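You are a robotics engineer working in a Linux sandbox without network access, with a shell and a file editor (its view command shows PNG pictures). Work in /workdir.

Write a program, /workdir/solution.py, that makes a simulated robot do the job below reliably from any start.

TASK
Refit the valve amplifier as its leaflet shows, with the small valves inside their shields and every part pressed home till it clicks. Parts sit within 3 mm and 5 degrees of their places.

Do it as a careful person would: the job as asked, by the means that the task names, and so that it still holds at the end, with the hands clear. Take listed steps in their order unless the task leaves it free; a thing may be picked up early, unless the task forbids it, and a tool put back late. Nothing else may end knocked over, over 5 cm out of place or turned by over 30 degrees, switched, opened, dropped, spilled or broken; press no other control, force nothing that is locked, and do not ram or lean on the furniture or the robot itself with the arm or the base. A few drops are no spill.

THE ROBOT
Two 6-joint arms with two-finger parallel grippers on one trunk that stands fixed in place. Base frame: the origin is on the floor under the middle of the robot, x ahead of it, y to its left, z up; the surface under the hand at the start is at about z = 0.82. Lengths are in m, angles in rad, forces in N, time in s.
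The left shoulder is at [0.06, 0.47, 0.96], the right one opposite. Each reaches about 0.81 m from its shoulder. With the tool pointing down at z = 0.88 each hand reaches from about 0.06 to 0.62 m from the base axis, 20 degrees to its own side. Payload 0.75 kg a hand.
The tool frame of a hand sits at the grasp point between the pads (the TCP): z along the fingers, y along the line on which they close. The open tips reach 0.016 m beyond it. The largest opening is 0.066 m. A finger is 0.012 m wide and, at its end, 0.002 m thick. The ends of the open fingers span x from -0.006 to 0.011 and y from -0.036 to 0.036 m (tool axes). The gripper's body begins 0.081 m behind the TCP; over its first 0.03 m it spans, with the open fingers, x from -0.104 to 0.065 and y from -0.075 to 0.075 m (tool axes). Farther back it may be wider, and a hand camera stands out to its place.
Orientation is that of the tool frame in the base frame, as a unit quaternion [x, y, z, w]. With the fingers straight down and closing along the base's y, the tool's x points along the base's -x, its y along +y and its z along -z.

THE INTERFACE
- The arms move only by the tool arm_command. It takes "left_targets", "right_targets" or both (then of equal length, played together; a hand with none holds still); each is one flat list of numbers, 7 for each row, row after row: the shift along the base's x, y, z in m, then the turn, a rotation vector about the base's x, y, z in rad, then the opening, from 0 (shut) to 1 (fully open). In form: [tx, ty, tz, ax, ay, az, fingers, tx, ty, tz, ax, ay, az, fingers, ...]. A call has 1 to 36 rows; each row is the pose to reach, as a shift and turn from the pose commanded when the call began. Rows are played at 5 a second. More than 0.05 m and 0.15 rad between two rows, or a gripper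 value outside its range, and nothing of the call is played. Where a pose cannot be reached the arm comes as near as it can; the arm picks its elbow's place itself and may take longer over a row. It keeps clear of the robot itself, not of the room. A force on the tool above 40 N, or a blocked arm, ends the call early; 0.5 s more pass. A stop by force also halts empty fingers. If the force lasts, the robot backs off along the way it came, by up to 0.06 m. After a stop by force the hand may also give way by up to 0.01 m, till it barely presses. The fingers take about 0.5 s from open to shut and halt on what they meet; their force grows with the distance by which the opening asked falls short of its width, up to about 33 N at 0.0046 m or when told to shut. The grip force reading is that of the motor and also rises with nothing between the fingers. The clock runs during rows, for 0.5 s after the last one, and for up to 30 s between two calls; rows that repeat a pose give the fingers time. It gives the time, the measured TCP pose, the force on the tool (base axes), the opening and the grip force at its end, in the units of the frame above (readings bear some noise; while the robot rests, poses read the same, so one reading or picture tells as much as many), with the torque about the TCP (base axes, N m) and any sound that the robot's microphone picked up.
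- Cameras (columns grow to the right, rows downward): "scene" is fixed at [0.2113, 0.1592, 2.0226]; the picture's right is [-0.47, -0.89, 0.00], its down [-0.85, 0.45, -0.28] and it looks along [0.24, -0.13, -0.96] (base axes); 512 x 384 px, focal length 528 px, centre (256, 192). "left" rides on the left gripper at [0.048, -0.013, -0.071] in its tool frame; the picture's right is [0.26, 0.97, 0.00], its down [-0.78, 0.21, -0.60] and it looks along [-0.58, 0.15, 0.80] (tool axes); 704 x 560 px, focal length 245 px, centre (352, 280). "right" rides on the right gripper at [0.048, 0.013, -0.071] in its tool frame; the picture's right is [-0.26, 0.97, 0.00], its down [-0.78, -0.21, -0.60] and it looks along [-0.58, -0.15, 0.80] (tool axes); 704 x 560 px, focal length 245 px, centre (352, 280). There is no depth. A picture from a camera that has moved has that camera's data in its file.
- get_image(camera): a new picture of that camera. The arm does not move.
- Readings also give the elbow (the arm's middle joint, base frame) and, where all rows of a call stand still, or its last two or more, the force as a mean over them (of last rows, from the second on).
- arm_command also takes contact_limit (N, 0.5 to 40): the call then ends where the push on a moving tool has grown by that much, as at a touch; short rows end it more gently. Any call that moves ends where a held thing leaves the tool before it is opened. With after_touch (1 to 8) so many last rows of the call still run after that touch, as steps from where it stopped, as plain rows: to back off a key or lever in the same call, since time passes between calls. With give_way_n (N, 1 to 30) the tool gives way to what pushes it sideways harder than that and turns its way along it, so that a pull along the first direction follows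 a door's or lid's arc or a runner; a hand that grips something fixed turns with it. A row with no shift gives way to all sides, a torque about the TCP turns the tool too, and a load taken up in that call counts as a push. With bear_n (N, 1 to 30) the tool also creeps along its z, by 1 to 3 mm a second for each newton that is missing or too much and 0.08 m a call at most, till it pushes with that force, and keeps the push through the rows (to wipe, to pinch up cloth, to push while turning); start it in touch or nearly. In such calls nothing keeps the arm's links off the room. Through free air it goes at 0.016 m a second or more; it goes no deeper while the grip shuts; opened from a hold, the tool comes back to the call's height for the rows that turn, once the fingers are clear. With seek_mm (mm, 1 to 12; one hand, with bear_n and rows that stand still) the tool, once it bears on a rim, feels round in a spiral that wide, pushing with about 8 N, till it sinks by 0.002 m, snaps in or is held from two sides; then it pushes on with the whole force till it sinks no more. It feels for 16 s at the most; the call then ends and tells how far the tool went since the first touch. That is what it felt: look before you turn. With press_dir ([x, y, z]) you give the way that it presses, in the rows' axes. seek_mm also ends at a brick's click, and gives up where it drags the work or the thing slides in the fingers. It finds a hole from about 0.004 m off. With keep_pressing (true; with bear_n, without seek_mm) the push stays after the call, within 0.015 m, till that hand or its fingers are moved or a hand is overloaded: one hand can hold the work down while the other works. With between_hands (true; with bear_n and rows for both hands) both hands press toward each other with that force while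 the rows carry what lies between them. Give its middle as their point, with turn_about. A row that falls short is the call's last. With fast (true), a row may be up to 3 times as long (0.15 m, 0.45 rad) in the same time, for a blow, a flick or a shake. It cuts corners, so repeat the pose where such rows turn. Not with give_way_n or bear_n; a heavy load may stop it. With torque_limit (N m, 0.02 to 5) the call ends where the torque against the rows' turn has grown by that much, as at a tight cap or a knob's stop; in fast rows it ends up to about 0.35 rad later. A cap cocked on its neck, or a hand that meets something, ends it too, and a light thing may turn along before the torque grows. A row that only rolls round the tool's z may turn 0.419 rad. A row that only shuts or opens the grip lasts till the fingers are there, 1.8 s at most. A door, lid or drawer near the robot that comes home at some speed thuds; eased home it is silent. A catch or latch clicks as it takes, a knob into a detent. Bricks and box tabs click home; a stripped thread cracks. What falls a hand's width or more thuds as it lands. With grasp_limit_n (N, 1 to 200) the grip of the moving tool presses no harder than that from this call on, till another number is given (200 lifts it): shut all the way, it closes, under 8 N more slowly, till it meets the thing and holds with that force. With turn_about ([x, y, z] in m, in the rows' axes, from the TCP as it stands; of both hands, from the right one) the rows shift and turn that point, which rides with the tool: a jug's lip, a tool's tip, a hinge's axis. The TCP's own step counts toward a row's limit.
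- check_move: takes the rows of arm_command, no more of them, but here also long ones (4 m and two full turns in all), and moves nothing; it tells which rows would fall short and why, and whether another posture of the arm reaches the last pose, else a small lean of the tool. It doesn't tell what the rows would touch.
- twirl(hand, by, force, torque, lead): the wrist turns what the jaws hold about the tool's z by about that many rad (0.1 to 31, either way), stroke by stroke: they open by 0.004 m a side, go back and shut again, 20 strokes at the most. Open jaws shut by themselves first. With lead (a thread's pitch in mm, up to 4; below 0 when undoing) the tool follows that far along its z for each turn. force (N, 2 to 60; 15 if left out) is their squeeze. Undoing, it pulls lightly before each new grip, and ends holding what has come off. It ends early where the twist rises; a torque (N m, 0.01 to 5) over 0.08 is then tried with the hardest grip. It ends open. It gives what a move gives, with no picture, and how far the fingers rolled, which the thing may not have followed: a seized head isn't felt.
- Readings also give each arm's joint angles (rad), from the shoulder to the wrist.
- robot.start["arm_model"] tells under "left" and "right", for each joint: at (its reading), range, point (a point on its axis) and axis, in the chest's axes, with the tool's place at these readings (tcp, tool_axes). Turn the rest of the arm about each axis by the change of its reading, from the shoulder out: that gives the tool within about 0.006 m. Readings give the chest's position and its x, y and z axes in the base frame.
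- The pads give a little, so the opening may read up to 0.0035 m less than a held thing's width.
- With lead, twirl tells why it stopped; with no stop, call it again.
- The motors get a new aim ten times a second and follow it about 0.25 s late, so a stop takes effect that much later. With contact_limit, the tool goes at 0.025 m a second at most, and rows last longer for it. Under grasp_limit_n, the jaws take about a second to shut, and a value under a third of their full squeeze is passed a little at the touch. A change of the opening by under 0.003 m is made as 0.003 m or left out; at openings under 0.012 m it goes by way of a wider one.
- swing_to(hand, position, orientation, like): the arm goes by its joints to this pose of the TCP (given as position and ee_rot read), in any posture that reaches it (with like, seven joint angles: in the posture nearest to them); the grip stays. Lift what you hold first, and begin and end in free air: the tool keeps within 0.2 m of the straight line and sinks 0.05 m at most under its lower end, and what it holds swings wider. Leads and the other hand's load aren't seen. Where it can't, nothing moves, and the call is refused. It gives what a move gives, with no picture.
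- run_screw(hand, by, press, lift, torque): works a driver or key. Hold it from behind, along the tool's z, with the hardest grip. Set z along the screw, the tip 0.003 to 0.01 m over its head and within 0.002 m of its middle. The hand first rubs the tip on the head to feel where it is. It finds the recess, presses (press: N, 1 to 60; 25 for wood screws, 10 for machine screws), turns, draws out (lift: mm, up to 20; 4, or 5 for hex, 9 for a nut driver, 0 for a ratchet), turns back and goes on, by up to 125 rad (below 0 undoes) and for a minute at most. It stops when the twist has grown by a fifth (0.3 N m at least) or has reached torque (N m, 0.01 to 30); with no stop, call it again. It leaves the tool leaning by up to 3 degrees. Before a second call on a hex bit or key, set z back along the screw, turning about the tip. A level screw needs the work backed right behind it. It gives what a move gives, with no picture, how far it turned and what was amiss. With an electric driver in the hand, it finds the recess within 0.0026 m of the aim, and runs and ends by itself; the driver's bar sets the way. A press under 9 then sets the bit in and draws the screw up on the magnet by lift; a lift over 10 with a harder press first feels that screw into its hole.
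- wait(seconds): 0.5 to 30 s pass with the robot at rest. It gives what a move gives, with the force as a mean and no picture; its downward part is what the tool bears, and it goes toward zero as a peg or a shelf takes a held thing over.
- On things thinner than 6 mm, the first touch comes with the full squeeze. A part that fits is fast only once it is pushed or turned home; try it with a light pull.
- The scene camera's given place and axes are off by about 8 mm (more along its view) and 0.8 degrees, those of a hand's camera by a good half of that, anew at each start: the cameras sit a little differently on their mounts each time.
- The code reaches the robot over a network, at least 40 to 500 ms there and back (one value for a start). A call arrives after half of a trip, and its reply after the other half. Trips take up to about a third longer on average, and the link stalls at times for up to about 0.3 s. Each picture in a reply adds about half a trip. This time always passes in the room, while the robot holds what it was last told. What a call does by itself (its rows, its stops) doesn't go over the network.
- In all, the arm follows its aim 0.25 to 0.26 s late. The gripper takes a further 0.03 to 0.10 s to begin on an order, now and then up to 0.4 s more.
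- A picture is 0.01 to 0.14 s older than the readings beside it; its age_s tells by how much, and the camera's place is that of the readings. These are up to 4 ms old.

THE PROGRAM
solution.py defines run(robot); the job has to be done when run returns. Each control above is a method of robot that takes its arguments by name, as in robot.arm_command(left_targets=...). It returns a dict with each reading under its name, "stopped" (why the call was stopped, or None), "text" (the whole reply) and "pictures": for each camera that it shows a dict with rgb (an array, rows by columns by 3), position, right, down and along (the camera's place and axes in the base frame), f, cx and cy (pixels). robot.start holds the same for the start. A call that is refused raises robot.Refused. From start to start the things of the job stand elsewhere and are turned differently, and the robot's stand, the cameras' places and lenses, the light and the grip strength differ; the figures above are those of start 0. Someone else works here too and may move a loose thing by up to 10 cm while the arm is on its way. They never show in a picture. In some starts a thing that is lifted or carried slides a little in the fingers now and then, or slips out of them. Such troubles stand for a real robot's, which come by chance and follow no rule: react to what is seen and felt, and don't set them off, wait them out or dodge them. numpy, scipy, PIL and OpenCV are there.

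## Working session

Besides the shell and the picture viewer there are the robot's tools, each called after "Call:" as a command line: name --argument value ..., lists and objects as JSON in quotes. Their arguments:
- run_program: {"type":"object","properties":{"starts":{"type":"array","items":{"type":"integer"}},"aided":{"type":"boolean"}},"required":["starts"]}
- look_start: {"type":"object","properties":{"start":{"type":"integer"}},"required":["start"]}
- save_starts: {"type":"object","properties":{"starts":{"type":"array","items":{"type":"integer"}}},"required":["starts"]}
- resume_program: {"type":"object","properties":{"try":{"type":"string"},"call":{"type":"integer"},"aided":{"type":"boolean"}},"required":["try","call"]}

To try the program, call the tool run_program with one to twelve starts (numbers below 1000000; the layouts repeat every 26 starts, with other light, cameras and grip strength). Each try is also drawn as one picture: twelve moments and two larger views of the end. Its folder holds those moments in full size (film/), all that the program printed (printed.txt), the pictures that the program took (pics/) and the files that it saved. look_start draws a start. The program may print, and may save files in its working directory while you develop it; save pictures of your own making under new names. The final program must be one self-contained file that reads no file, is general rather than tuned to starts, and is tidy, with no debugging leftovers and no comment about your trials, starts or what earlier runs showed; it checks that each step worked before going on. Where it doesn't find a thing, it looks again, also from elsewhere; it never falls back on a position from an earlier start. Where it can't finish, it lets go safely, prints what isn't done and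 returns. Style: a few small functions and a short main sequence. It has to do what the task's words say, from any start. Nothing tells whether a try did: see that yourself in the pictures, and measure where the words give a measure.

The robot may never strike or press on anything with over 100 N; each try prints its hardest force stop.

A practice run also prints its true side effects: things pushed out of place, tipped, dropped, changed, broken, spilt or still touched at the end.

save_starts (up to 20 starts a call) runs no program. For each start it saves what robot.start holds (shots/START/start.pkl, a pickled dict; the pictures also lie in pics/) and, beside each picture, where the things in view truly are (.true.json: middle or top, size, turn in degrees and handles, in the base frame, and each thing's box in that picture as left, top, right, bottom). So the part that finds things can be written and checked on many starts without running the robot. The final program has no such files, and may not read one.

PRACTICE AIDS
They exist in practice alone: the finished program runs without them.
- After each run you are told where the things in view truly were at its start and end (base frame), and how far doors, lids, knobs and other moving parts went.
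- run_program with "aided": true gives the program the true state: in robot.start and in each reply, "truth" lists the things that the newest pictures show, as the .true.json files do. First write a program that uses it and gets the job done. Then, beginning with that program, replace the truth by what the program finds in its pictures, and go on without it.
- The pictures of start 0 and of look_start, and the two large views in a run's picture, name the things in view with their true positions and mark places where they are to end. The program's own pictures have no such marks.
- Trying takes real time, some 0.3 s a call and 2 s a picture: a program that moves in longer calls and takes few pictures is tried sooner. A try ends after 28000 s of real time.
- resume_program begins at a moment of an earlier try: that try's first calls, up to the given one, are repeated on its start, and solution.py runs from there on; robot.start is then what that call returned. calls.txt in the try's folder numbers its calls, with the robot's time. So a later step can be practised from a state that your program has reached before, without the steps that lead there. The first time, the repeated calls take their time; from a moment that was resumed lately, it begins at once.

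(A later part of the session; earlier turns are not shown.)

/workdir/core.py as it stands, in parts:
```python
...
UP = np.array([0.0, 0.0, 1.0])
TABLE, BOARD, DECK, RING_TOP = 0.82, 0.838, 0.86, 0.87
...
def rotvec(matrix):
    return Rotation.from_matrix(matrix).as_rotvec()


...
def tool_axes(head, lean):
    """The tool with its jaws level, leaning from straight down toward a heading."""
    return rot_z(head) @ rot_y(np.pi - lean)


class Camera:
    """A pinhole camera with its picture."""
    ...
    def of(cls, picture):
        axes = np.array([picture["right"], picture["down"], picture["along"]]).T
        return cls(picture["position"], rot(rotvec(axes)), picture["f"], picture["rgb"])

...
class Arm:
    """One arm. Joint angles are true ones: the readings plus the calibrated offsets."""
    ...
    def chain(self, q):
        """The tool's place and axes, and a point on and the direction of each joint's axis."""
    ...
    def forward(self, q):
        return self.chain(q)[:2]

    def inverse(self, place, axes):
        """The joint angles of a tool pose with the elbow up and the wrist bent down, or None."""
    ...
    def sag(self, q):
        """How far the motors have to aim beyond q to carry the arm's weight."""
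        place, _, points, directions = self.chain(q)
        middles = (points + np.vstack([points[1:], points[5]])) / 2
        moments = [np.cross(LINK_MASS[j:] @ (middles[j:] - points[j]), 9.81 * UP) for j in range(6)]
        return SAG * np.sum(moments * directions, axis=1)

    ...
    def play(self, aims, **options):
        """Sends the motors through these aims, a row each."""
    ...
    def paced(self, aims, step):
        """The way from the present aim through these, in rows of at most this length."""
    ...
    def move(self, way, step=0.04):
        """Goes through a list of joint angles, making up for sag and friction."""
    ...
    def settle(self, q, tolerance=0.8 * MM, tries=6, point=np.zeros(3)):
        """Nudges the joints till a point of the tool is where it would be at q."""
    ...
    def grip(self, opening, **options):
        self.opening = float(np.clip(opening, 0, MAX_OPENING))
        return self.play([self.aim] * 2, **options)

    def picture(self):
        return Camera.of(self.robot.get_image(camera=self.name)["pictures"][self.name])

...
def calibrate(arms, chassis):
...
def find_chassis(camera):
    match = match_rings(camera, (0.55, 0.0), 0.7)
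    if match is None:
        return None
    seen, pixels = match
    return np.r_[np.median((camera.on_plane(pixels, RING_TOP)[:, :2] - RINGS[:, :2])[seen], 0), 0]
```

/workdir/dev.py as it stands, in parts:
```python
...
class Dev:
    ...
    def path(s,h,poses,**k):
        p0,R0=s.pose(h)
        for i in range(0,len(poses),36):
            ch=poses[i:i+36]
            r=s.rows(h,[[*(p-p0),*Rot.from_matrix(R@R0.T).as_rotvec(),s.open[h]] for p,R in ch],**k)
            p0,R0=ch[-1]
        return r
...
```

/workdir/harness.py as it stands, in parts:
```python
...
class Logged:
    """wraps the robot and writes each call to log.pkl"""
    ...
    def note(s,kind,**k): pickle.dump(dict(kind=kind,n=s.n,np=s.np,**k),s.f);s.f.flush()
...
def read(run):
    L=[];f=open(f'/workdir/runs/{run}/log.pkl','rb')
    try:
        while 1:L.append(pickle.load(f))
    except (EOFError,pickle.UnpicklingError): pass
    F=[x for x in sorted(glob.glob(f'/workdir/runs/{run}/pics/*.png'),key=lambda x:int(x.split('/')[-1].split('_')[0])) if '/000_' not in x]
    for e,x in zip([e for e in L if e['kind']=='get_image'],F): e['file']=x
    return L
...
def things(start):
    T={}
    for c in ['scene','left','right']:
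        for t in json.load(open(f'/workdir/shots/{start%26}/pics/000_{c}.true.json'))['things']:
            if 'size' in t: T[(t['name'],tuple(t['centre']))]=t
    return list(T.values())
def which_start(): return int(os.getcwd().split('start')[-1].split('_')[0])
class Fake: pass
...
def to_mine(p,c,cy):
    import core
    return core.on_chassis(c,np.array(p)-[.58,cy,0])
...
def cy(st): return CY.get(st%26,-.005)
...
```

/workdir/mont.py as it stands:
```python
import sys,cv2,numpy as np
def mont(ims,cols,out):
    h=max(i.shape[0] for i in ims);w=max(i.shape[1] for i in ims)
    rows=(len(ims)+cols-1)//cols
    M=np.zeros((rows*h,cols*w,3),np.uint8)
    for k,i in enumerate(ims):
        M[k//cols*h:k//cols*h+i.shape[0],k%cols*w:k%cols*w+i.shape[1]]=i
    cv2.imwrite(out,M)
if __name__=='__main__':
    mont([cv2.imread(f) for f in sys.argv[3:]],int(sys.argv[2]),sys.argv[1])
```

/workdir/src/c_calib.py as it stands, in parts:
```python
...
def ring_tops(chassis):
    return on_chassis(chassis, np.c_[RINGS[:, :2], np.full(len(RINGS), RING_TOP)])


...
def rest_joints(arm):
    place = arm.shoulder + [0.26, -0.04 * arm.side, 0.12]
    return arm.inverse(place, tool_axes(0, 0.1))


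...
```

```bash
cd /workdir; cat > exp.py <<'E'
from harness import *
from core import *
class X:
    """experiment helpers"""
    def __init__(s,robot,resume=None):
        s.robot=robot=Logged(robot);s.st=which_start()
        s.arms=s.L,s.R=[Arm(robot,'left'),Arm(robot,'right')]
        if resume:
            e=[e for e in read(resume[0]) if e['kind']=='state' and e['n']<=resume[1]][-1];s.c=e['c']
            for a in s.arms: a.offsets,a.mount,a.aim,a.slack,a.opening=e['arms'][a.name]
        else:
            s.c,S=calibrate(s.arms,find_chassis(Camera.of(robot.start['pictures']['scene'])))
        robot.note('cal',c=s.c,cal={a.name:(a.offsets,a.mount) for a in s.arms});s.save()
    def save(s): s.robot.note('state',c=s.c,arms={a.name:(a.offsets,a.mount,a.aim,a.slack,a.opening) for a in s.arms});print('saved at call',s.robot.n)
    def mine(s,p): return to_mine(p,s.c,cy(s.st))
    def foot(s,name,k=0):
        t=sorted([t for t in things(s.st) if t['name']==name],key=lambda t:t['centre'])[k]
        return s.mine(t['centre'][:2]+[t['foot_top_z'][0]])
    def q(s,a,grip,head,lean,zg=.004):
        A=tool_axes(head,lean);q=a.inverse(grip-A@[.0025,0,zg],A)
        assert q is not None,(grip,head,lean);return q
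    def show(s,a,tag,ref=None):
        r=a.reply;p,A=a.pose;n=a.name
        d='' if ref is None else f"d {(p-a.forward(ref)[0])*1000} rot {np.degrees(rotvec(A@a.forward(ref)[1].T))}"
        extra=[l for l in r['text'].split('\n') if not l.startswith(('left_','right_','clock','chest'))]
        print(f"[{s.robot.n}] {tag} {d} F {r[n+'_force']} w {a.width*1000:.1f} g {r[n+'_gripper_force']} {r['stopped'] or ''} {extra or ''}")
        s.robot.note('aim',hand=n,aim=a.aim,q=a.joints,tag=tag,F=r[n+'_force'],T=r[n+'_wrist_torque'])
    def line(s,a,g0,g1,head,lean,step=.02,n=4,zg=.004):
        a.move([s.q(a,g0+(g1-g0)*t,head,lean,zg) for t in np.linspace(0,1,n+1)[1:]],step)
    def pick(s,a,g,head,lean,opening,lift=.1,limit=200):
        a.opening=opening;a.move([s.q(a,g+lift*UP,head,lean)]);s.line(a,g+lift*UP,g,head,lean);q=s.q(a,g,head,lean);s.show(a,'at',q)
        a.settle(q);s.show(a,'settled',q);a.picture();a.grip(0,grasp_limit_n=limit);s.show(a,'gripped',q)
        s.line(a,g,g+lift*UP,head,lean);s.show(a,'lifted');a.picture()
    def truth(s,name):
        r=s.robot.get_image(camera='scene')
        for t in r['truth'] if isinstance(r['truth'],list) else r['truth']['things']:
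            if name in t['name'] and 'centre' in t: print('   ',t['name'],(np.array(t['centre'])-[.58,cy(s.st),0])*1000,t.get('tilt'),t.get('foot_top_z'))
E
cat > solution.py <<'E'
import sys; sys.path.insert(0,'/workdir')
from exp import *
def run(robot):
    x=X(robot);L,R=x.arms
    if x.st==16: a,name,h,op,lean,hd,ring=L,'black-based valve',.05,.045,.8,-1.1,2
    else: a,name,h,op,lean,hd,ring=L,'small valve',.035,.036,.55,-.3,4
    g=x.foot(name)+h*UP;print(x.q(a,g,hd,lean))
    x.pick(a,g,hd,lean,op)
    if x.st==16: s=np.array([.40,-.06,TABLE+h]);hd=-1.2
    else: s=np.array([.40,.1,TABLE+h]);hd=-1.
    a.move([x.q(a,s+.1*UP,hd,lean)]);x.line(a,s+.1*UP,s+.003*UP,hd,lean);q=x.q(a,s+.003*UP,hd,lean);a.settle(q);x.show(a,'above',q);x.truth(name)
    q=x.q(a,s,hd,lean)
    for d in (0,.003,.006,.012,.02,.03,.012,.003):
        a.move([x.q(a,s-d*UP,hd,lean)],.005);x.show(a,f'down {d}',q)
    a.grip(op);x.show(a,'open',q);x.truth(name);x.line(a,s,s+.1*UP,hd,lean);a.picture();x.truth(name);x.save()
E
sed -n 1,12p runs/007_start16/calls.txt | cut -c1-200
```

```text
1 1.0 s swing_to
2 3.1 s arm_command
3 4.2 s swing_to
4 6.5 s arm_command
5 10.6 s arm_command
6 10.9 s get_image
7 13.0 s arm_command
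8 13.3 s get_image
9 16.4 s arm_command
10 16.8 s get_image
11 19.3 s arm_command
12 19.6 s get_image
```

Call:
run_program --starts '[16,42]' --aided true

```text
start 16: the program ran to its end; ended at 118 s after 72 calls; force stops 0; side effects: none; picture: runs/009_start16/film.png
truly, at the start (base frame, m): red-based valve middle [0.601, 0.34, 0.878], turned -100.0 degrees; blue capacitor middle [0.589, 0.269, 0.861], turned -100.0 degrees; black-based valve middle [0.577, 0.198, 0.872], turned -100.0 degrees; black-based valve middle [0.52, 0.208, 0.872], turned -100.0 degrees; small valve middle [0.544, 0.35, 0.858], turned -100.0 degrees; small valve middle [0.532, 0.279, 0.858], turned -100.0 degrees; valve shield middle [0.587, -0.212, 0.87], turned -80.0 degrees; valve shield middle [0.599, -0.282, 0.87], turned -80.0 degrees; red pilot jewel middle [0.611, -0.353, 0.846], turned -80.0 degrees; cream knob middle [0.526, -0.239, 0.847], turned 154.0 degrees; brown knob middle [0.54, -0.319, 0.847], turned 43.0 degrees; brown knob middle [0.559, -0.387, 0.847], turned -112.0 degrees; padded envelope middle [0.35, -0.81, 0.827], turned -88.0 degrees; thank-you card middle [0.58, -0.71, 0.82], turned -90.0 degrees; postal scale power switch middle [0.524, 0.645, 0.851], turned to -10.0 degrees (shut -10.0, open 10.0); postal scale tare button middle [0.525, 0.48, 0.849], slid to -0.0 (shut 0.0, open 0.003)
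truly, at the end (base frame, m): red-based valve middle [0.601, 0.341, 0.878], turned -100.0 degrees; blue capacitor middle [0.589, 0.27, 0.861], turned -100.0 degrees; black-based valve middle [0.576, 0.199, 0.872], turned -100.0 degrees; black-based valve middle [0.401, -0.055, 0.863], turned -103.0 degrees; small valve middle [0.544, 0.351, 0.858], turned -100.0 degrees; small valve middle [0.532, 0.28, 0.858], turned -100.0 degrees; valve shield middle [0.587, -0.212, 0.87], turned -80.0 degrees; valve shield middle [0.599, -0.282, 0.87], turned -80.0 degrees; red pilot jewel middle [0.611, -0.353, 0.846], turned -80.0 degrees; cream knob middle [0.526, -0.239, 0.847], turned 154.0 degrees; brown knob middle [0.54, -0.319, 0.847], turned 43.0 degrees; brown knob middle [0.559, -0.387, 0.847], turned -112.0 degrees; amplifier chassis middle [0.58, -0.005, 0.864], turned -90.0 degrees; knob board middle [0.571, -0.287, 0.829], turned -80.0 degrees; valve board middle [0.56, 0.275, 0.829], turned -100.0 degrees; padded envelope middle [0.35, -0.81, 0.827], turned -88.0 degrees
truly, parts that move: postal scale power switch turns from -10 (shut) to 10 (open) degrees: -10 at the start, -10 to -10 on the way, -10 at the end; postal scale tare button slides from 0 (shut) to 3 (open) mm: -0 at the start, -0 to -0 on the way, -0 at the end; barcode scanner power switch turns from -10 (shut) to 10 (open) degrees: -10 at the start, -10 to -10 on the way, -10 at the end
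 F [0.7, -0.6, 2.6] w 44.9 g 0.0  ["left joints allow a turn about the tool's z of: [1.396, -4.538]"]
[46] settled d [1.12 0.36 1.41] rot [ 0.08 -0.36  0.06] F [-5.8, 0.1, 1.4] w 44.9 g 0.1  ["left joints allow a turn about the tool's z of: [1.396, -4.712]"]
[48] gripped d [ 1.95 -0.37  2.15] rot [-0.42 -0.31  0.38] F [-3.0, 0.9, 1.6] w 27.4 g 31.9  ["left joints allow a turn about the tool's z of: [1.396, -4.712]"]
[49] lifted  F [0.1, 1.2, -4.3] w 27.4 g 31.5  ["left joints allow a turn about the tool's z of: [1.745, -4.189]"]
[58] above d [ 0.32  1.23 -0.54] rot [0.28 0.08 0.06] F [4.2, -4.9, -3.3] w 27.4 g 31.7  ["left joints allow a turn about the tool's z of: [2.269, -3.84]"]
    black-based valve [ -4. 204. 872.] 0 [0.829, 0.915]
    black-based valve [-178.  -50.  865.] 2 [0.822, 0.909]
[60] down 0 d [0.19 1.15 0.44] rot [ 0.09 -0.31 -0.14] F [-0.3, 1.3, 1.6] w 27.4 g 32.0  ["left joints allow a turn about the tool's z of: [2.269, -3.84]"]
[61] down 0.003 d [0.97 0.84 0.45] rot [-0.05 -0.33  0.09] F [0.2, 0.8, 3.7] w 27.4 g 31.6  ["left joints allow a turn about the tool's z of: [2.269, -3.84]"]
[62] down 0.006 d [1.94 0.15 0.43] rot [-0.33 -0.19  0.44] F [-0.2, 1.4, 5.9] w 27.4 g 32.0  ["left joints allow a turn about the tool's z of: [2.269, -3.84]"]
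[63] down 0.012 d [ 2.78 -1.77  0.23] rot [-1.17 -0.63  0.26] F [-0.6, 1.1, 8.9] w 27.3 g 32.3  ["left joints allow a turn about the tool's z of: [2.269, -3.84]"]
[64] down 0.02 d [ 3.46 -4.05  0.12] rot [-1.73 -1.03  0.46] F [-2.2, 3.6, 12.8] w 27.2 g 32.0  ["left joints allow a turn about the tool's z of: [2.269, -3.84]"]
[65] down 0.03 d [ 4.44 -6.87  0.24] rot [-2.76 -1.55  0.67] F [-2.8, 5.4, 16.6] w 27.2 g 32.1  ["left joints allow a turn about the tool's z of: [2.094, -4.014]"]
[66] down 0.012 d [ 2.38 -3.83 -0.29] rot [-1.23 -0.9   0.53] F [-0.4, 0.0, 7.0] w 27.2 g 32.1  ["left joints allow a turn about the tool's z of: [2.269, -3.84]"]
[67] down 0.003 d [ 0.48  0.19 -0.21] rot [ 0.03  0.08 -0.05] F [3.1, -4.1, -0.9] w 27.2 g 31.9  ["left joints allow a turn about the tool's z of: [2.269, -3.84]"]
[68] open d [ 0.78  1.64 -1.96] rot [ 0.32 -0.2   0.03] F [4.7, -5.7, -1.6] w 45.2 g 0.0  ["left joints allow a turn about the tool's z of: [2.269, -3.84]"]
    black-based valve [ -4. 204. 872.] 0 [0.829, 0.915]
    black-based valve [-179.  -50.  863.] 0 [0.82, 0.906]
    black-based valve [ -4. 204. 872.] 0 [0.829, 0.915]
    black-based valve [-179.  -50.  863.] 0 [0.82, 0.906]
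saved at call 72

start 42: the program ran to its end; ended at 100 s after 65 calls; force stops 0; side effects: none; picture: runs/009_start42/film.png
truly, at the start (base frame, m): red-based valve middle [0.601, 0.34, 0.878], turned -100.0 degrees; blue capacitor middle [0.589, 0.269, 0.861], turned -100.0 degrees; black-based valve middle [0.577, 0.198, 0.872], turned -100.0 degrees; black-based valve middle [0.52, 0.208, 0.872], turned -100.0 degrees; small valve middle [0.544, 0.35, 0.858], turned -100.0 degrees; small valve middle [0.532, 0.279, 0.858], turned -100.0 degrees; valve shield middle [0.587, -0.212, 0.87], turned -80.0 degrees; valve shield middle [0.599, -0.282, 0.87], turned -80.0 degrees; red pilot jewel middle [0.611, -0.353, 0.846], turned -80.0 degrees; cream knob middle [0.526, -0.239, 0.847], turned 154.0 degrees; brown knob middle [0.54, -0.319, 0.847], turned 43.0 degrees; brown knob middle [0.559, -0.387, 0.847], turned -112.0 degrees; amplifier chassis middle [0.58, -0.005, 0.864], turned -90.0 degrees; valve board middle [0.56, 0.274, 0.829], turned -100.0 degrees; knob board middle [0.571, -0.287, 0.829], turned -80.0 degrees
truly, at the end (base frame, m): red-based valve middle [0.601, 0.34, 0.878], turned -100.0 degrees; blue capacitor middle [0.589, 0.269, 0.861], turned -100.0 degrees; black-based valve middle [0.577, 0.198, 0.872], turned -100.0 degrees; black-based valve middle [0.52, 0.208, 0.872], turned -100.0 degrees; small valve middle [0.544, 0.35, 0.858], turned -100.0 degrees; small valve middle [0.401, 0.104, 0.847], turned -136.0 degrees; valve shield middle [0.587, -0.212, 0.87], turned -80.0 degrees; valve shield middle [0.599, -0.282, 0.87], turned -80.0 degrees; red pilot jewel middle [0.611, -0.353, 0.846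], turned -80.0 degrees; cream knob middle [0.526, -0.239, 0.847], turned 154.0 degrees; brown knob middle [0.54, -0.319, 0.847], turned 43.0 degrees; brown knob middle [0.559, -0.387, 0.847], turned -112.0 degrees; amplifier chassis middle [0.58, -0.005, 0.864], turned -90.0 degrees; valve board middle [0.56, 0.274, 0.829], turned -100.0 degrees; barcode scanner power switch middle [0.674, 0.34, 0.843], turned to -10.0 degrees (shut -10.0, open 10.0); padded envelope middle [0.35, -0.81, 0.827], turned -88.0 degrees
truly, parts that move: postal scale tare button slides from 0 (shut) to 3 (open) mm: -0 at the start, -0 to -0 on the way, -0 at the end; postal scale power switch turns from -10 (shut) to 10 (open) degrees: -10 at the start, -10 to -10 on the way, -10 at the end; barcode scanner power switch turns from -10 (shut) to 10 (open) degrees: -10 at the start, -10 to -10 on the way, -10 at the end
.18 -0.13] F [1.5, 0.7, 2.4] w 35.9 g 0.0  ["left joints allow a turn about the tool's z of: [3.316, -2.793]"]
[43] settled d [0.04 0.17 0.34] rot [ 0.36 -0.1  -0.05] F [0.0, 0.5, -3.2] w 35.9 g 0.1  ["left joints allow a turn about the tool's z of: [3.316, -2.793]"]
[45] gripped d [-0.06 -0.29  0.63] rot [ 0.23  0.03 -0.05] F [0.1, -0.6, 0.1] w 19.2 g 31.4  ["left joints allow a turn about the tool's z of: [3.316, -2.793]"]
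[46] lifted  F [0.4, -0.2, -3.5] w 19.2 g 30.8  ["left joints allow a turn about the tool's z of: [3.142, -2.793]"]
[51] above d [-0.46  0.2  -0.52] rot [ 0.04 -0.01 -0.09] F [-2.9, 3.3, -0.4] w 19.2 g 31.2  ["left joints allow a turn about the tool's z of: [2.618, -3.491]"]
    small valve [-36. 355. 858.] 0 [0.831, 0.885]
    small valve [-181.  109.  849.] 0 [0.822, 0.876]
[53] down 0 d [ 0.09 -0.6   0.67] rot [-0.11 -0.08 -0.09] F [-3.3, 2.8, 1.9] w 19.2 g 31.1  ["left joints allow a turn about the tool's z of: [2.618, -3.491]"]
[54] down 0.003 d [ 1.62 -1.55  0.6 ] rot [-0.6  -0.55  0.1 ] F [1.7, -2.1, 6.2] w 19.2 g 31.6  ["left joints allow a turn about the tool's z of: [2.618, -3.491]"]
[55] down 0.006 d [ 2.11 -1.86  0.5 ] rot [-0.63 -0.52  0.23] F [-2.2, 1.8, 9.6] w 19.2 g 31.3  ["left joints allow a turn about the tool's z of: [2.618, -3.491]"]
[56] down 0.012 d [ 3.33 -2.97  0.31] rot [-1.23 -0.84  0.49] F [-3.2, 1.7, 14.0] w 19.2 g 31.3  ["left joints allow a turn about the tool's z of: [2.618, -3.491]"]
[57] down 0.02 d [ 5.66 -6.24  0.24] rot [-2.24 -1.77  0.61] F [-3.2, 2.5, 18.1] w 19.2 g 31.1  ["left joints allow a turn about the tool's z of: [2.443, -3.491]"]
[58] down 0.03 d [  8.46 -10.48  -0.84] rot [-3.25 -2.84  0.56] F [-4.6, 1.2, 22.6] w 19.2 g 30.5  ["left joints allow a turn about the tool's z of: [2.443, -3.665]"]
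[59] down 0.012 d [ 4.24 -4.53 -1.67] rot [-1.36 -1.4   0.18] F [0.3, -1.2, 9.8] w 19.2 g 31.2  ["left joints allow a turn about the tool's z of: [2.618, -3.491]"]
[60] down 0.003 d [ 1.76 -0.44 -1.43] rot [-0.14 -0.2   0.11] F [3.5, -3.0, -2.5] w 19.2 g 30.8  ["left joints allow a turn about the tool's z of: [2.618, -3.491]"]
[61] open d [ 1.76 -0.54 -0.92] rot [-0.22 -0.28  0.11] F [3.6, -3.6, -2.3] w 36.1 g 0.0  ["left joints allow a turn about the tool's z of: [2.618, -3.491]"]
    small valve [-36. 355. 858.] 0 [0.831, 0.885]
    small valve [-179.  109.  847.] 0 [0.82, 0.874]
    small valve [-36. 355. 858.] 0 [0.831, 0.885]
    small valve [-179.  109.  847.] 0 [0.82, 0.874]
saved at call 65
```

```bash
cd /workdir; cat > t.py <<'E'
from harness import *
from core import *
for run in ['009_start16','009_start42']:
    L=read(run);cal=[e for e in L if e['kind']=='cal'][0]
    r=Fake();r.start=[e for e in L if e['kind']=='arm_command'][0]['r'];a=Arm(r,'left');a.offsets=cal['cal']['left'][0]
    for e in L:
        if e['kind']=='aim':
            p,A,P,D=a.chain(e['q']-a.offsets)
            J=np.c_[np.cross(D,p-P),D]
            tau=-J@np.r_[e['F'],e['T']]
            print(f"{e['tag']:12s}",tau,1000*(e['aim']-e['q']-a.sag(e['q'])))
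print(L[-3]['r']['text'] if 'r' in L[-3] else '')
print([e for e in L if e['kind']=='arm_command'][-1]['r']['text'])
E
python t.py
```

```text
at           [-0.13  1.34  1.08 -0.3  -0.06 -0.04] [ -4.21  14.97   6.     4.25   0.63 -10.16]
settled      [-1.49  0.33 -1.3   0.19 -1.03  0.03] [ -4.21  12.85  -3.65  14.19   0.65 -11.33]
gripped      [-0.39  0.5  -0.56  0.01 -0.56 -0.08] [-4.21 10.88 -3.66 -1.83  1.6  -4.33]
lifted       [ 0.63 -2.13 -1.61  0.52  0.01  0.02] [ -4.21  -9.66 -13.31   5.29   5.99  -6.15]
above        [ 0.49 -1.48  0.59  0.04  0.63  0.03] [ -5.63 -10.53   4.86  14.07   2.56 -15.02]
down 0       [0.23 0.95 0.34 0.03 0.07 0.05] [-3.85 14.06  5.49  6.53 -0.88 -2.28]
down 0.003   [ 0.35  2.18  1.24 -0.07  0.29  0.01] [ -2.08  17.23   7.32  15.81  -1.52 -15.21]
down 0.006   [ 0.4   3.38  1.79 -0.16  0.34 -0.06] [ -0.3   20.46   7.04  16.45  -0.09 -23.49]
down 0.012   [ 0.1   5.28  3.   -0.29  0.57 -0.06] [ 3.47 28.11 10.2  -8.2   0.97  2.8 ]
down 0.02    [ 0.11  7.48  3.71 -0.36  0.56 -0.07] [  3.15  36.67  13.75   3.57   5.1  -13.62]
down 0.03    [ 0.4   9.77  4.75 -0.43  0.72 -0.07] [  2.15  50.42  17.17  -3.98   8.69 -11.13]
down 0.012   [-0.18  4.74  3.09 -0.22  0.91  0.08] [-6.85 22.18 16.21  1.9  14.05 -6.2 ]
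down 0.003   [ 0.18  0.01  1.26 -0.05  0.69  0.05] [-3.85 -8.73 11.31  4.75 -4.56 -3.21]
open         [ 0.4  -0.46  1.41 -0.04  0.74  0.03] [ -3.85  -8.76   7.3   16.83   0.48 -10.21]
at           [0.57 1.21 1.11 0.15 0.3  0.04] [ -0.41   9.66  12.96 -14.58  -7.98  21.11]
settled      [ 0.16 -1.6  -1.13  0.05 -0.31  0.06] [ -3.86 -12.51  -6.01   5.89  -1.75  -4.68]
gripped      [-0.21  0.17  0.23 -0.1   0.16 -0.07] [ -3.86 -12.51  -5.01  -1.13  -3.75   0.32]
lifted       [ 0.03 -1.67 -1.11 -0.02 -0.17 -0.04] [ -2.41 -12.86 -11.25  -3.41   3.61   2.46]
above        [ 0.09 -0.62 -1.69  0.13 -0.74  0.01] [ -3.84  10.65 -13.4    3.28   5.12  -0.98]
down 0       [-0.23  0.44 -0.98 -0.02 -0.65 -0.04] [-3.84 10.79 -6.5  -1.44 -1.6   1.04]
down 0.003   [-0.19  3.25  2.93 -0.17  0.85  0.03] [-3.84 15.97 10.81 -2.68  4.43 -0.2 ]
down 0.006   [-0.18  4.28  1.97 -0.14  0.16 -0.02] [-3.84 20.19 11.    2.35  0.47 -7.72]
down 0.012   [-0.54  6.43  3.23 -0.3   0.42 -0.06] [ -3.84  30.84  13.11   1.31  -0.27 -12.66]
down 0.02    [-0.26  8.55  4.51 -0.38  0.82 -0.09] [ -5.84  43.16  18.    -2.64   7.11 -12.  ]
down 0.03    [-1.27 10.99  6.13 -0.55  1.17 -0.07] [-8.84 55.44 23.11 -9.12 15.92 -6.08]
down 0.012   [-0.34  5.38  4.02 -0.21  1.34  0.08] [-5.84 23.92 15.1  -9.66 16.76  9.34]
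down 0.003   [ 0.23 -0.68  0.91  0.    0.66  0.02] [ -1.84 -12.     1.77  -3.67   3.39   6.8 ]
open         [-0.02 -0.73  0.96  0.01  0.53  0.06] [ -1.84 -10.01   1.79  -3.68   3.4    6.8 ]
taken
clock: 99.6
left_position: [0.4012, 0.1085, 0.9597]
left_ee_rot: [0.437, 0.859, -0.14, 0.228]
left_force: [0.7, 0.5, -3.9]
left_wrist_torque: [-0.05, -0.06, -0.04]
left_grip_width: 0.0361
left_gripper_force: 0.0
left_joint angles: [0.761, 0.201, 0.0, 1.749, 0.215, 0.677, -0.314]
left_elbow: [0.1462, 0.3878, 1.2419]
right_position: [0.3172, -0.5088, 1.0805]
right_ee_rot: [-0.002, 0.999, 0.001, 0.051]
right_force: [4.0, 0.8, 2.7]
right_wrist_torque: [-0.06, 0.01, -0.11]
right_grip_width: 0.0659
right_gripper_force: 0.0
right_joint angles: [-0.164, -0.391, 0.0, 1.897, 0.019, 1.534, -0.168]
right_elbow: [0.002, -0.4599, 1.26]
left joints allow a turn about the tool's z of: [2.618, -3.316]
chest position: [0.0001, 0.0001, 0.9601]
chest axes: [[1.0, 0.0, 0.0], [0.0, 1.0, 0.0], [0.0, 0.0, 1.0]]
```

```bash
cd /workdir; cat >> exp.py <<'E'
    def load(s,a,q,point,force):
        p,A,P,D=a.chain(q);return np.array([.005,.0047,.0033,.015,.01,.02])*(np.cross(D,point-P)@force)
    def insert(s,a,top,depth,h,head,lean,name,off=(0,0),forces=(3,6,10,15,20,25,30),op=.045,lift=.09,zg=.004):
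        g=top+h*UP;a.move([s.q(a,g+lift*UP,head,lean,zg)]);g1=g+[off[0]*MM,off[1]*MM,.003]
        s.line(a,g+lift*UP,g1,head,lean,zg=zg);q=s.q(a,g1,head,lean,zg);a.settle(q);ref=s.q(a,g,head,lean,zg);s.show(a,'above',ref);s.truth(name);a.picture()
        q0=s.q(a,g1-.003*UP,head,lean,zg);a.move([q0],.005);s.show(a,'touch',ref)
        for f in forces:
            q=a.joints;p,A=a.pose;d=min(0,(p-a.forward(ref)[0])[2]);q=s.q(a,g1+(d-.003)*UP,head,lean,zg)
            a.play(a.paced([q+a.sag(q)+s.load(a,q,top,-f*UP)+FRICTION*[0,1,0,0,0,0]],.006)*1);s.show(a,f'press {f}',ref)
            if 'click' in a.reply['text']: break
        s.truth(name)
        q=a.joints;a.play(a.paced([q+a.sag(q)],.02)+[q+a.sag(q)]);s.show(a,'eased',ref)
        a.grip(op);s.show(a,'open',ref);p,A=a.pose;g2=p+A@[.0025,0,zg];s.line(a,g2,g2+lift*UP,head,lean,zg=zg);a.picture();s.truth(name);s.save()
    def stand(s,a,spot,h,hd,lean,op,name,zg=.004):
        g=np.r_[spot,TABLE+h];a.move([s.q(a,g+.1*UP,hd,lean,zg)]);s.line(a,g+.1*UP,g+.003*UP,hd,lean,zg=zg);a.settle(s.q(a,g+.003*UP,hd,lean,zg));q=s.q(a,g,hd,lean,zg)
        a.move([s.q(a,g-.002*UP,hd,lean,zg)],.005);s.show(a,'down',q);a.grip(op);s.line(a,g,g+.1*UP,hd,lean,zg=zg);s.truth(name);s.save()
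    def rest(s,a): a.move([rest_joints(a)])
E
sed -i "s/if not l.startswith(('left_','right_','clock','chest'))/if not l.startswith(('left','right','clock','chest','taken'))/" exp.py
cat > solution.py <<'E'
import sys; sys.path.insert(0,'/workdir')
from exp import *
def run(robot):
    st=which_start()
    x=X(robot,{16:('009_start16',72),42:('009_start42',65)}[st]);L,R=x.arms;tops=ring_tops(x.c)
    if st==16:
        x.pick(L,x.mine([.401,-.055,TABLE+.05]),-1.2,.8,.045)
        x.insert(L,tops[2],.009,.05,-.77,.8,'black-based')
        x.pick(L,x.foot('red-based valve')+.058*UP,-.6,.7,.055)
        x.insert(L,tops[0],.009,.058,-.6,.7,'red-based',off=(0,2),op=.055)
    else:
        x.pick(L,x.mine([.401,.104,TABLE+.035]),-1.,.55,.036)
        x.insert(L,tops[4],.007,.035,-.6,.55,'small',op=.036);x.rest(L)
        x.pick(R,x.foot('valve shield')+.045*UP,.5,.5,.045)
        x.stand(R,[.42,-.05],.045,.9,.5,.045,'shield');x.rest(R)
        x.pick(L,np.array([.42,-.05,TABLE+.045]),-.95,.55,.045)
        x.insert(L,tops[4],.007,.045,-.6,.55,'shield',op=.045,lift=.1)
E
```

```text
(no output)
```

Call:
resume_program --try "009_start16" --call 72 --aided true

```text
start 16: the program crashed; ended at 181 s after 43 calls; force stops 0; side effects: amp rectifier is still touched; picture: runs/010_start16/film.png
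truly, at the start (base frame, m): red-based valve middle [0.601, 0.34, 0.878], turned -100.0 degrees; blue capacitor middle [0.589, 0.269, 0.861], turned -100.0 degrees; black-based valve middle [0.577, 0.198, 0.872], turned -100.0 degrees; black-based valve middle [0.52, 0.208, 0.872], turned -100.0 degrees; small valve middle [0.544, 0.35, 0.858], turned -100.0 degrees; small valve middle [0.532, 0.279, 0.858], turned -100.0 degrees; valve shield middle [0.587, -0.212, 0.87], turned -80.0 degrees; valve shield middle [0.599, -0.282, 0.87], turned -80.0 degrees; red pilot jewel middle [0.611, -0.353, 0.846], turned -80.0 degrees; cream knob middle [0.526, -0.239, 0.847], turned 154.0 degrees; brown knob middle [0.54, -0.319, 0.847], turned 43.0 degrees; brown knob middle [0.559, -0.387, 0.847], turned -112.0 degrees; padded envelope middle [0.35, -0.81, 0.827], turned -88.0 degrees; thank-you card middle [0.58, -0.71, 0.82], turned -90.0 degrees; postal scale power switch middle [0.524, 0.645, 0.851], turned to -10.0 degrees (shut -10.0, open 10.0); postal scale tare button middle [0.525, 0.48, 0.849], slid to -0.0 (shut 0.0, open 0.003)
truly, at the end (base frame, m): red-based valve middle [0.599, 0.342, 0.976], turned -100.0 degrees; blue capacitor middle [0.587, 0.27, 0.861], turned -99.0 degrees; black-based valve middle [0.576, 0.199, 0.872], turned -99.0 degrees; black-based valve middle [0.572, -0.027, 0.907], turned -78.0 degrees; small valve middle [0.542, 0.351, 0.858], turned -99.0 degrees; small valve middle [0.53, 0.279, 0.858], turned -99.0 degrees; valve shield middle [0.587, -0.212, 0.87], turned -80.0 degrees; valve shield middle [0.599, -0.282, 0.87], turned -80.0 degrees; red pilot jewel middle [0.611, -0.353, 0.846], turned -80.0 degrees; cream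 knob middle [0.526, -0.239, 0.847], turned 154.0 degrees; brown knob middle [0.54, -0.319, 0.847], turned 43.0 degrees; brown knob middle [0.559, -0.387, 0.847], turned -112.0 degrees; barcode scanner power switch middle [0.674, 0.34, 0.843], turned to -10.0 degrees (shut -10.0, open 10.0); valve board middle [0.559, 0.275, 0.829], turned -99.0 degrees; postal scale tare button middle [0.525, 0.48, 0.849], slid to -0.0 (shut 0.0, open 0.003); barcode scanner middle [0.789, 0.28, 0.972], turned -90.0 degrees
truly, parts that move: postal scale power switch turns from -10 (shut) to 10 (open) degrees: -10 at the start, -10 to -10 on the way, -10 at the end; postal scale tare button slides from 0 (shut) to 3 (open) mm: -0 at the start, -0 to -0 on the way, -0 at the end; barcode scanner power switch turns from -10 (shut) to 10 (open) degrees: -10 at the start, -10 to -10 on the way, -10 at the end
bove d [-1.55  0.23  3.05] rot [0.34 0.66 0.16] F [-7.4, 6.0, -2.0] w 27.2 g 31.9  
    black-based valve [ -4. 204. 872.] 0 [0.829, 0.915]
    black-based valve [-10. -21. 916.] 0 [0.873, 0.959]
[23] touch d [ 0.15 -0.82  4.79] rot [-0.14  0.    0.04] F [3.9, -3.7, 0.1] w 27.2 g 32.1  
[24] press 3 d [ 0.14 -0.15  1.9 ] rot [ 0.16 -0.13 -0.07] F [-2.3, 3.3, 3.4] w 27.2 g 32.3  
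[25] press 6 d [ 0.12 -0.25  1.09] rot [ 0.   -0.14 -0.06] F [-1.5, 1.4, 7.2] w 27.2 g 31.9  
[26] press 10 d [ 0.5  -0.85 -0.83] rot [-0.12  0.06  0.02] F [-4.9, 3.4, 10.1] w 27.2 g 31.7  
[27] press 15 d [ 0.47 -0.97 -1.82] rot [ 0.   -0.14 -0.06] F [2.2, -1.8, 16.8] w 27.2 g 31.9  
[28] press 20 d [ 0.56 -0.68 -6.33] rot [ 0.28 -0.01 -0.08] F [-2.0, 2.2, 18.2] w 27.2 g 32.1  ['heard: snap']
[29] press 25 d [ 0.94 -0.79 -6.52] rot [ 0.2  -0.09 -0.08] F [0.9, -0.6, 29.1] w 27.2 g 31.8  
[30] press 30 d [ 1.03 -0.69 -6.52] rot [ 0.12 -0.17 -0.08] F [-1.7, 2.1, 31.7] w 27.2 g 32.2  
    black-based valve [ -4. 204. 872.] 0 [0.829, 0.915]
    black-based valve [ -8. -22. 907.] 0 [0.864, 0.95]
[32] eased d [ 0.75 -1.38 -6.43] rot [ 0.24 -0.05 -0.08] F [-1.1, 0.7, 1.5] w 27.2 g 32.1  
[33] open d [ 0.24 -1.86 -6.44] rot [-0.02  0.05 -0.12] F [0.6, 0.0, 0.3] w 45.2 g 0.1  
    black-based valve [ -4. 204. 872.] 0 [0.829, 0.915]
    black-based valve [ -8. -22. 907.] 0 [0.864, 0.95]
saved at call 36
[38] at d [-1.19 -1.73  1.4 ] rot [ 0.07  0.07 -0.45] F [1.4, -0.5, 2.8] w 55.2 g 0.1  
[39] settled d [-0.46  0.36  0.13] rot [0.09 0.2  0.  ] F [0.2, -0.1, 2.3] w 55.2 g 0.2  
[41] gripped d [-0.08  0.44  0.13] rot [-0.19  0.05  0.37] F [-0.4, 0.1, 3.8] w 35.7 g 32.1  
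[42] lifted  F [-0.8, 0.0, -3.7] w 35.7 g 31.9  
Traceback (most recent call last):
  File "solution.py", line 10, in run
    x.insert(L,tops[0],.009,.058,-.6,.7,'red-based',off=(0,2),op=.055)
    ~~~~~~~~^^^^^^^^^^^^^^^^^^^^^^^^^^^^^^^^^^^^^^^^^^^^^^^^^^^^^^^^^^
  File "/workdir/exp.py", line 41, in insert
    g=top+h*UP;a.move([s.q(a,g+lift*UP,head,lean,zg)]);g1=g+[off[0]*MM,off[1]*MM,.003]
                       ~~~^^^^^^^^^^^^^^^^^^^^^^^^^^
  File "/workdir/exp.py", line 21, in q
    assert q is not None,(grip,head,lean);return q
           ^^^^^^^^^^^^^
AssertionError: (array([0.63, 0.01, 1.02]), -0.6, 0.7)
```

Call:
resume_program --try "009_start42" --call 65 --aided true

```text
start 42: the program ran to its end; ended at 218 s after 81 calls; force stops 0; side effects: none; picture: runs/011_start42/film.png
truly, at the start (base frame, m): red-based valve middle [0.601, 0.34, 0.878], turned -100.0 degrees; blue capacitor middle [0.589, 0.269, 0.861], turned -100.0 degrees; black-based valve middle [0.577, 0.198, 0.872], turned -100.0 degrees; black-based valve middle [0.52, 0.208, 0.872], turned -100.0 degrees; small valve middle [0.544, 0.35, 0.858], turned -100.0 degrees; small valve middle [0.532, 0.279, 0.858], turned -100.0 degrees; valve shield middle [0.587, -0.212, 0.87], turned -80.0 degrees; valve shield middle [0.599, -0.282, 0.87], turned -80.0 degrees; red pilot jewel middle [0.611, -0.353, 0.846], turned -80.0 degrees; cream knob middle [0.526, -0.239, 0.847], turned 154.0 degrees; brown knob middle [0.54, -0.319, 0.847], turned 43.0 degrees; brown knob middle [0.559, -0.387, 0.847], turned -112.0 degrees; amplifier chassis middle [0.58, -0.005, 0.864], turned -90.0 degrees; valve board middle [0.56, 0.274, 0.829], turned -100.0 degrees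; knob board middle [0.571, -0.287, 0.829], turned -80.0 degrees
truly, at the end (base frame, m): red-based valve middle [0.601, 0.34, 0.878], turned -100.0 degrees; blue capacitor middle [0.589, 0.269, 0.861], turned -100.0 degrees; black-based valve middle [0.577, 0.198, 0.872], turned -100.0 degrees; black-based valve middle [0.52, 0.208, 0.872], turned -100.0 degrees; small valve middle [0.544, 0.35, 0.858], turned -100.0 degrees; small valve middle [0.572, 0.103, 0.893], turned -113.0 degrees; valve shield middle [0.572, 0.103, 0.895], turned -47.0 degrees; valve shield middle [0.599, -0.282, 0.87], turned -80.0 degrees; red pilot jewel middle [0.611, -0.353, 0.846], turned -80.0 degrees; cream knob middle [0.526, -0.239, 0.847], turned 154.0 degrees; brown knob middle [0.54, -0.319, 0.847], turned 43.0 degrees; brown knob middle [0.559, -0.387, 0.847], turned -112.0 degrees; amplifier chassis middle [0.58, -0.005, 0.864], turned -90.0 degrees; valve board middle [0.56, 0.274, 0.829], turned -100.0 degrees; amplifier leaflet middle [0.81, -0.03, 0.953], turned -90.0 degrees; barcode scanner power switch middle [0.674, 0.34, 0.843], turned to -10.0 degrees (shut -10.0, open 10.0)
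truly, parts that move: postal scale tare button slides from 0 (shut) to 3 (open) mm: -0 at the start, -0 to -0 on the way, -0 at the end; postal scale power switch turns from -10 (shut) to 10 (open) degrees: -10 at the start, -10 to -10 on the way, -10 at the end; barcode scanner power switch turns from -10 (shut) to 10 (open) degrees: -10 at the start, -10 to -10 on the way, -10 at the end
2  -0.    0.06] F [2.5, -2.6, -3.3] w 19.2 g 31.0  
[22] open d [ 1.55  0.42 -5.99] rot [ 0.33 -0.1   0.02] F [0.9, -1.0, -0.2] w 36.1 g 0.2  
    small valve [-36. 355. 858.] 0 [0.831, 0.885]
    small valve [ -8. 108. 893.] 0 [0.866, 0.92]
saved at call 25
[28] at d [-0.52  0.6   0.94] rot [-0.13  0.01  0.2 ] F [0.4, 1.4, 1.2] w 45.0 g 0.0  
[34] settled d [-1.01  0.41 -1.23] rot [-0.17  0.12  0.37] F [3.0, 1.6, -0.9] w 45.0 g 0.1  
[36] gripped d [-0.68  0.58 -0.96] rot [-0.14 -0.07  0.46] F [5.1, 2.7, 0.7] w 27.0 g 31.0  
[37] lifted  F [1.1, 1.5, -3.3] w 27.0 g 31.3  
[44] down d [ 0.26 -0.43 -1.69] rot [-0.16 -0.11  0.02] F [1.1, 1.0, 1.8] w 27.0 g 31.9  
    valve shield [-157.  -42.  852.] 0 [0.82, 0.885]
    valve shield [  19. -277.  870.] 0 [0.838, 0.903]
saved at call 47
[50] at d [ 0.46 -0.38  1.52] rot [-0.09 -0.23 -0.17] F [1.0, -0.7, 2.4] w 45.0 g 0.0  
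[53] settled d [ 0.28  0.52 -0.48] rot [ 0.19 -0.23 -0.23] F [-3.1, 3.3, 0.8] w 45.0 g 0.1  
[55] gripped d [ 0.7   0.8  -0.47] rot [ 0.3  -0.39 -0.3 ] F [-3.5, 4.5, -0.3] w 27.2 g 30.6  
[56] lifted  F [0.9, 0.3, -4.0] w 27.2 g 31.3  
[65] above d [0.43 0.86 1.51] rot [ 0.17 -0.05 -0.1 ] F [3.0, -2.6, -3.4] w 27.2 g 30.9  
    valve shield [ -8. 108. 904.] 0 [0.872, 0.937]
    valve shield [  19. -277.  870.] 0 [0.838, 0.903]
[68] touch d [ 0.01  1.04 -0.27] rot [ 0.17 -0.12 -0.04] F [7.4, -5.8, -0.8] w 27.2 g 31.0  
[69] press 3 d [-1.08  1.46 -5.51] rot [ 0.51  0.34 -0.1 ] F [-4.9, 2.9, -0.8] w 27.2 g 31.0  
[70] press 6 d [-0.14  0.82 -6.9 ] rot [ 0.34  0.11 -0.11] F [-3.7, 4.4, 6.5] w 27.2 g 30.3  
[71] press 10 d [ 0.62  0.39 -6.99] rot [ 0.17 -0.12 -0.12] F [1.3, -1.0, 13.2] w 27.2 g 30.9  
[72] press 15 d [ 1.11  0.26 -7.18] rot [ 0.03 -0.3  -0.07] F [-0.2, -0.9, 18.0] w 27.2 g 30.8  
[73] press 20 d [  0.82   0.49 -12.02] rot [0.32 0.19 0.03] F [-1.9, 2.1, 18.2] w 27.2 g 30.9  
[74] press 25 d [  0.9    1.08 -15.53] rot [0.42 0.33 0.02] F [0.3, 0.9, 26.6] w 26.8 g 29.4  ['heard: snap']
[75] press 30 d [ -0.04   1.49 -26.09] rot [0.58 0.93 0.15] F [1.9, -0.5, 28.1] w 26.8 g 29.1  
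    valve shield [ -8. 108. 895.] 0 [0.862, 0.927]
    valve shield [  19. -277.  870.] 0 [0.838, 0.903]
[77] eased d [ -0.34   1.08 -26.18] rot [0.64 0.88 0.25] F [-1.3, 1.1, 1.5] w 26.6 g 29.4  
[78] open d [ -0.64   0.89 -26.19] rot [0.55 0.95 0.28] F [3.5, -2.6, -0.1] w 44.6 g 0.1  
    valve shield [ -8. 108. 895.] 0 [0.862, 0.927]
    valve shield [  19. -277.  870.] 0 [0.838, 0.903]
saved at call 81
```

```bash
cd /workdir; head -32 runs/011_start42/printed.txt | cut -c1-150; ls runs/011_start42/pics | tr '\n' ' '; python - <<'E'
from harness import *
from mont import mont
L=[e for e in read('011_start42') if e['kind']=='get_image' and e['args']['camera']!='scene']
print(len(L))
mont([cv2.imread(e['file'])[60:480,100:604] for e in L[:12]],4,'v/a.png')
E
```

```text
saved at call 0
[2] at d [0.3  0.32 0.01] rot [-0.21  0.15 -0.06] F [0.3, -1.4, 2.7] w 36.1 g 0.1  
[2] settled d [0.3  0.32 0.01] rot [-0.21  0.15 -0.06] F [0.3, -1.4, 2.7] w 36.1 g 0.1  
[4] gripped d [ 0.6   0.88 -0.47] rot [ 0.03 -0.04 -0.15] F [1.1, 0.2, 2.0] w 19.2 g 31.3  
[5] lifted  F [0.5, -0.8, -3.5] w 19.2 g 30.8  
[9] above d [ 0.22 -0.21  2.41] rot [0.19 0.07 0.17] F [-4.9, 3.3, 1.1] w 19.2 g 31.4  
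    small valve [-36. 355. 858.] 0 [0.831, 0.885]
    small valve [ -9. 108. 901.] 0 [0.874, 0.928]
[12] touch d [ 1.26 -0.26  0.02] rot [-0.37 -0.3   0.2 ] F [3.4, -3.3, 5.2] w 19.2 g 30.9  
[13] press 3 d [ 1.07 -0.17  0.04] rot [-0.07 -0.37  0.07] F [0.0, 0.2, 4.2] w 19.2 g 31.1  
[14] press 6 d [0.79 0.25 0.02] rot [-0.09 -0.22  0.16] F [-2.9, 1.5, 6.5] w 19.2 g 30.8  
[15] press 10 d [ 0.98  0.54 -1.48] rot [ 0.06 -0.19  0.13] F [-1.8, 0.9, 9.3] w 19.2 g 31.0  
[16] press 15 d [ 1.17  0.24 -5.21] rot [0.23 0.04 0.13] F [1.0, 0.9, 15.3] w 19.2 g 30.6  ['heard: snap']
[17] press 20 d [ 1.47  0.34 -5.31] rot [0.23 0.04 0.13] F [-7.2, 5.0, 19.9] w 19.2 g 31.7  
[18] press 25 d [ 1.65  0.22 -5.7 ] rot [ 0.13 -0.09  0.12] F [0.6, -0.5, 29.5] w 19.2 g 30.5  
[19] press 30 d [ 1.84  0.61 -6.2 ] rot [ 0.09 -0.14  0.12] F [-2.7, 2.3, 31.0] w 19.2 g 30.5  
    small valve [-36. 355. 858.] 0 [0.831, 0.885]
    small valve [ -8. 108. 893.] 0 [0.866, 0.92]
[21] eased d [ 1.35  0.13 -6.  ] rot [ 0.2  -0.    0.06] F [2.5, -2.6, -3.3] w 19.2 g 31.0  
[22] open d [ 1.55  0.42 -5.99] rot [ 0.33 -0.1   0.02] F [0.9, -1.0, -0.2] w 36.1 g 0.2  
    small valve [-36. 355. 858.] 0 [0.831, 0.885]
    small valve [ -8. 108. 893.] 0 [0.866, 0.92]
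saved at call 25
[28] at d [-0.52  0.6   0.94] rot [-0.13  0.01  0.2 ] F [0.4, 1.4, 1.2] w 45.0 g 0.0  
[34] settled d [-1.01  0.41 -1.23] rot [-0.17  0.12  0.37] F [3.0, 1.6, -0.9] w 45.0 g 0.1  
[36] gripped d [-0.68  0.58 -0.96] rot [-0.14 -0.07  0.46] F [5.1, 2.7, 0.7] w 27.0 g 31.0  
[37] lifted  F [1.1, 1.5, -3.3] w 27.0 g 31.3  
[44] down d [ 0.26 -0.43 -1.69] rot [-0.16 -0.11  0.02] F [1.1, 1.0, 1.8] w 27.0 g 31.9  
    valve shield [-157.  -42.  852.] 0 [0.82, 0.885]
    valve shield [  19. -277.  870.] 0 [0.838, 0.903]
saved at call 47
[50] at d [ 0.46 -0.38  1.52] rot [-0.09 -0.23 -0.17] F [1.0, -0.7, 2.4] w 45.0 g 0.0  
082_scene.json 082_scene.png 085_left.json 085_left.png 089_left.json 089_left.png 094_scene.json 094_scene.png 095_left.json 095_left.png 105_scene.json 105_scene.png 109_left.json 109_left.png 110_scene.json 110_scene.png 122_right.json 122_right.png 125_right.json 125_right.png 136_scene.json 136_scene.png 144_left.json 144_left.png 148_left.json 148_left.png 158_scene.json 158_scene.png 159_left.json 159_left.png 169_scene.json 169_scene.png 173_left.json 173_left.png 174_scene.json 174_scene.png 10
```

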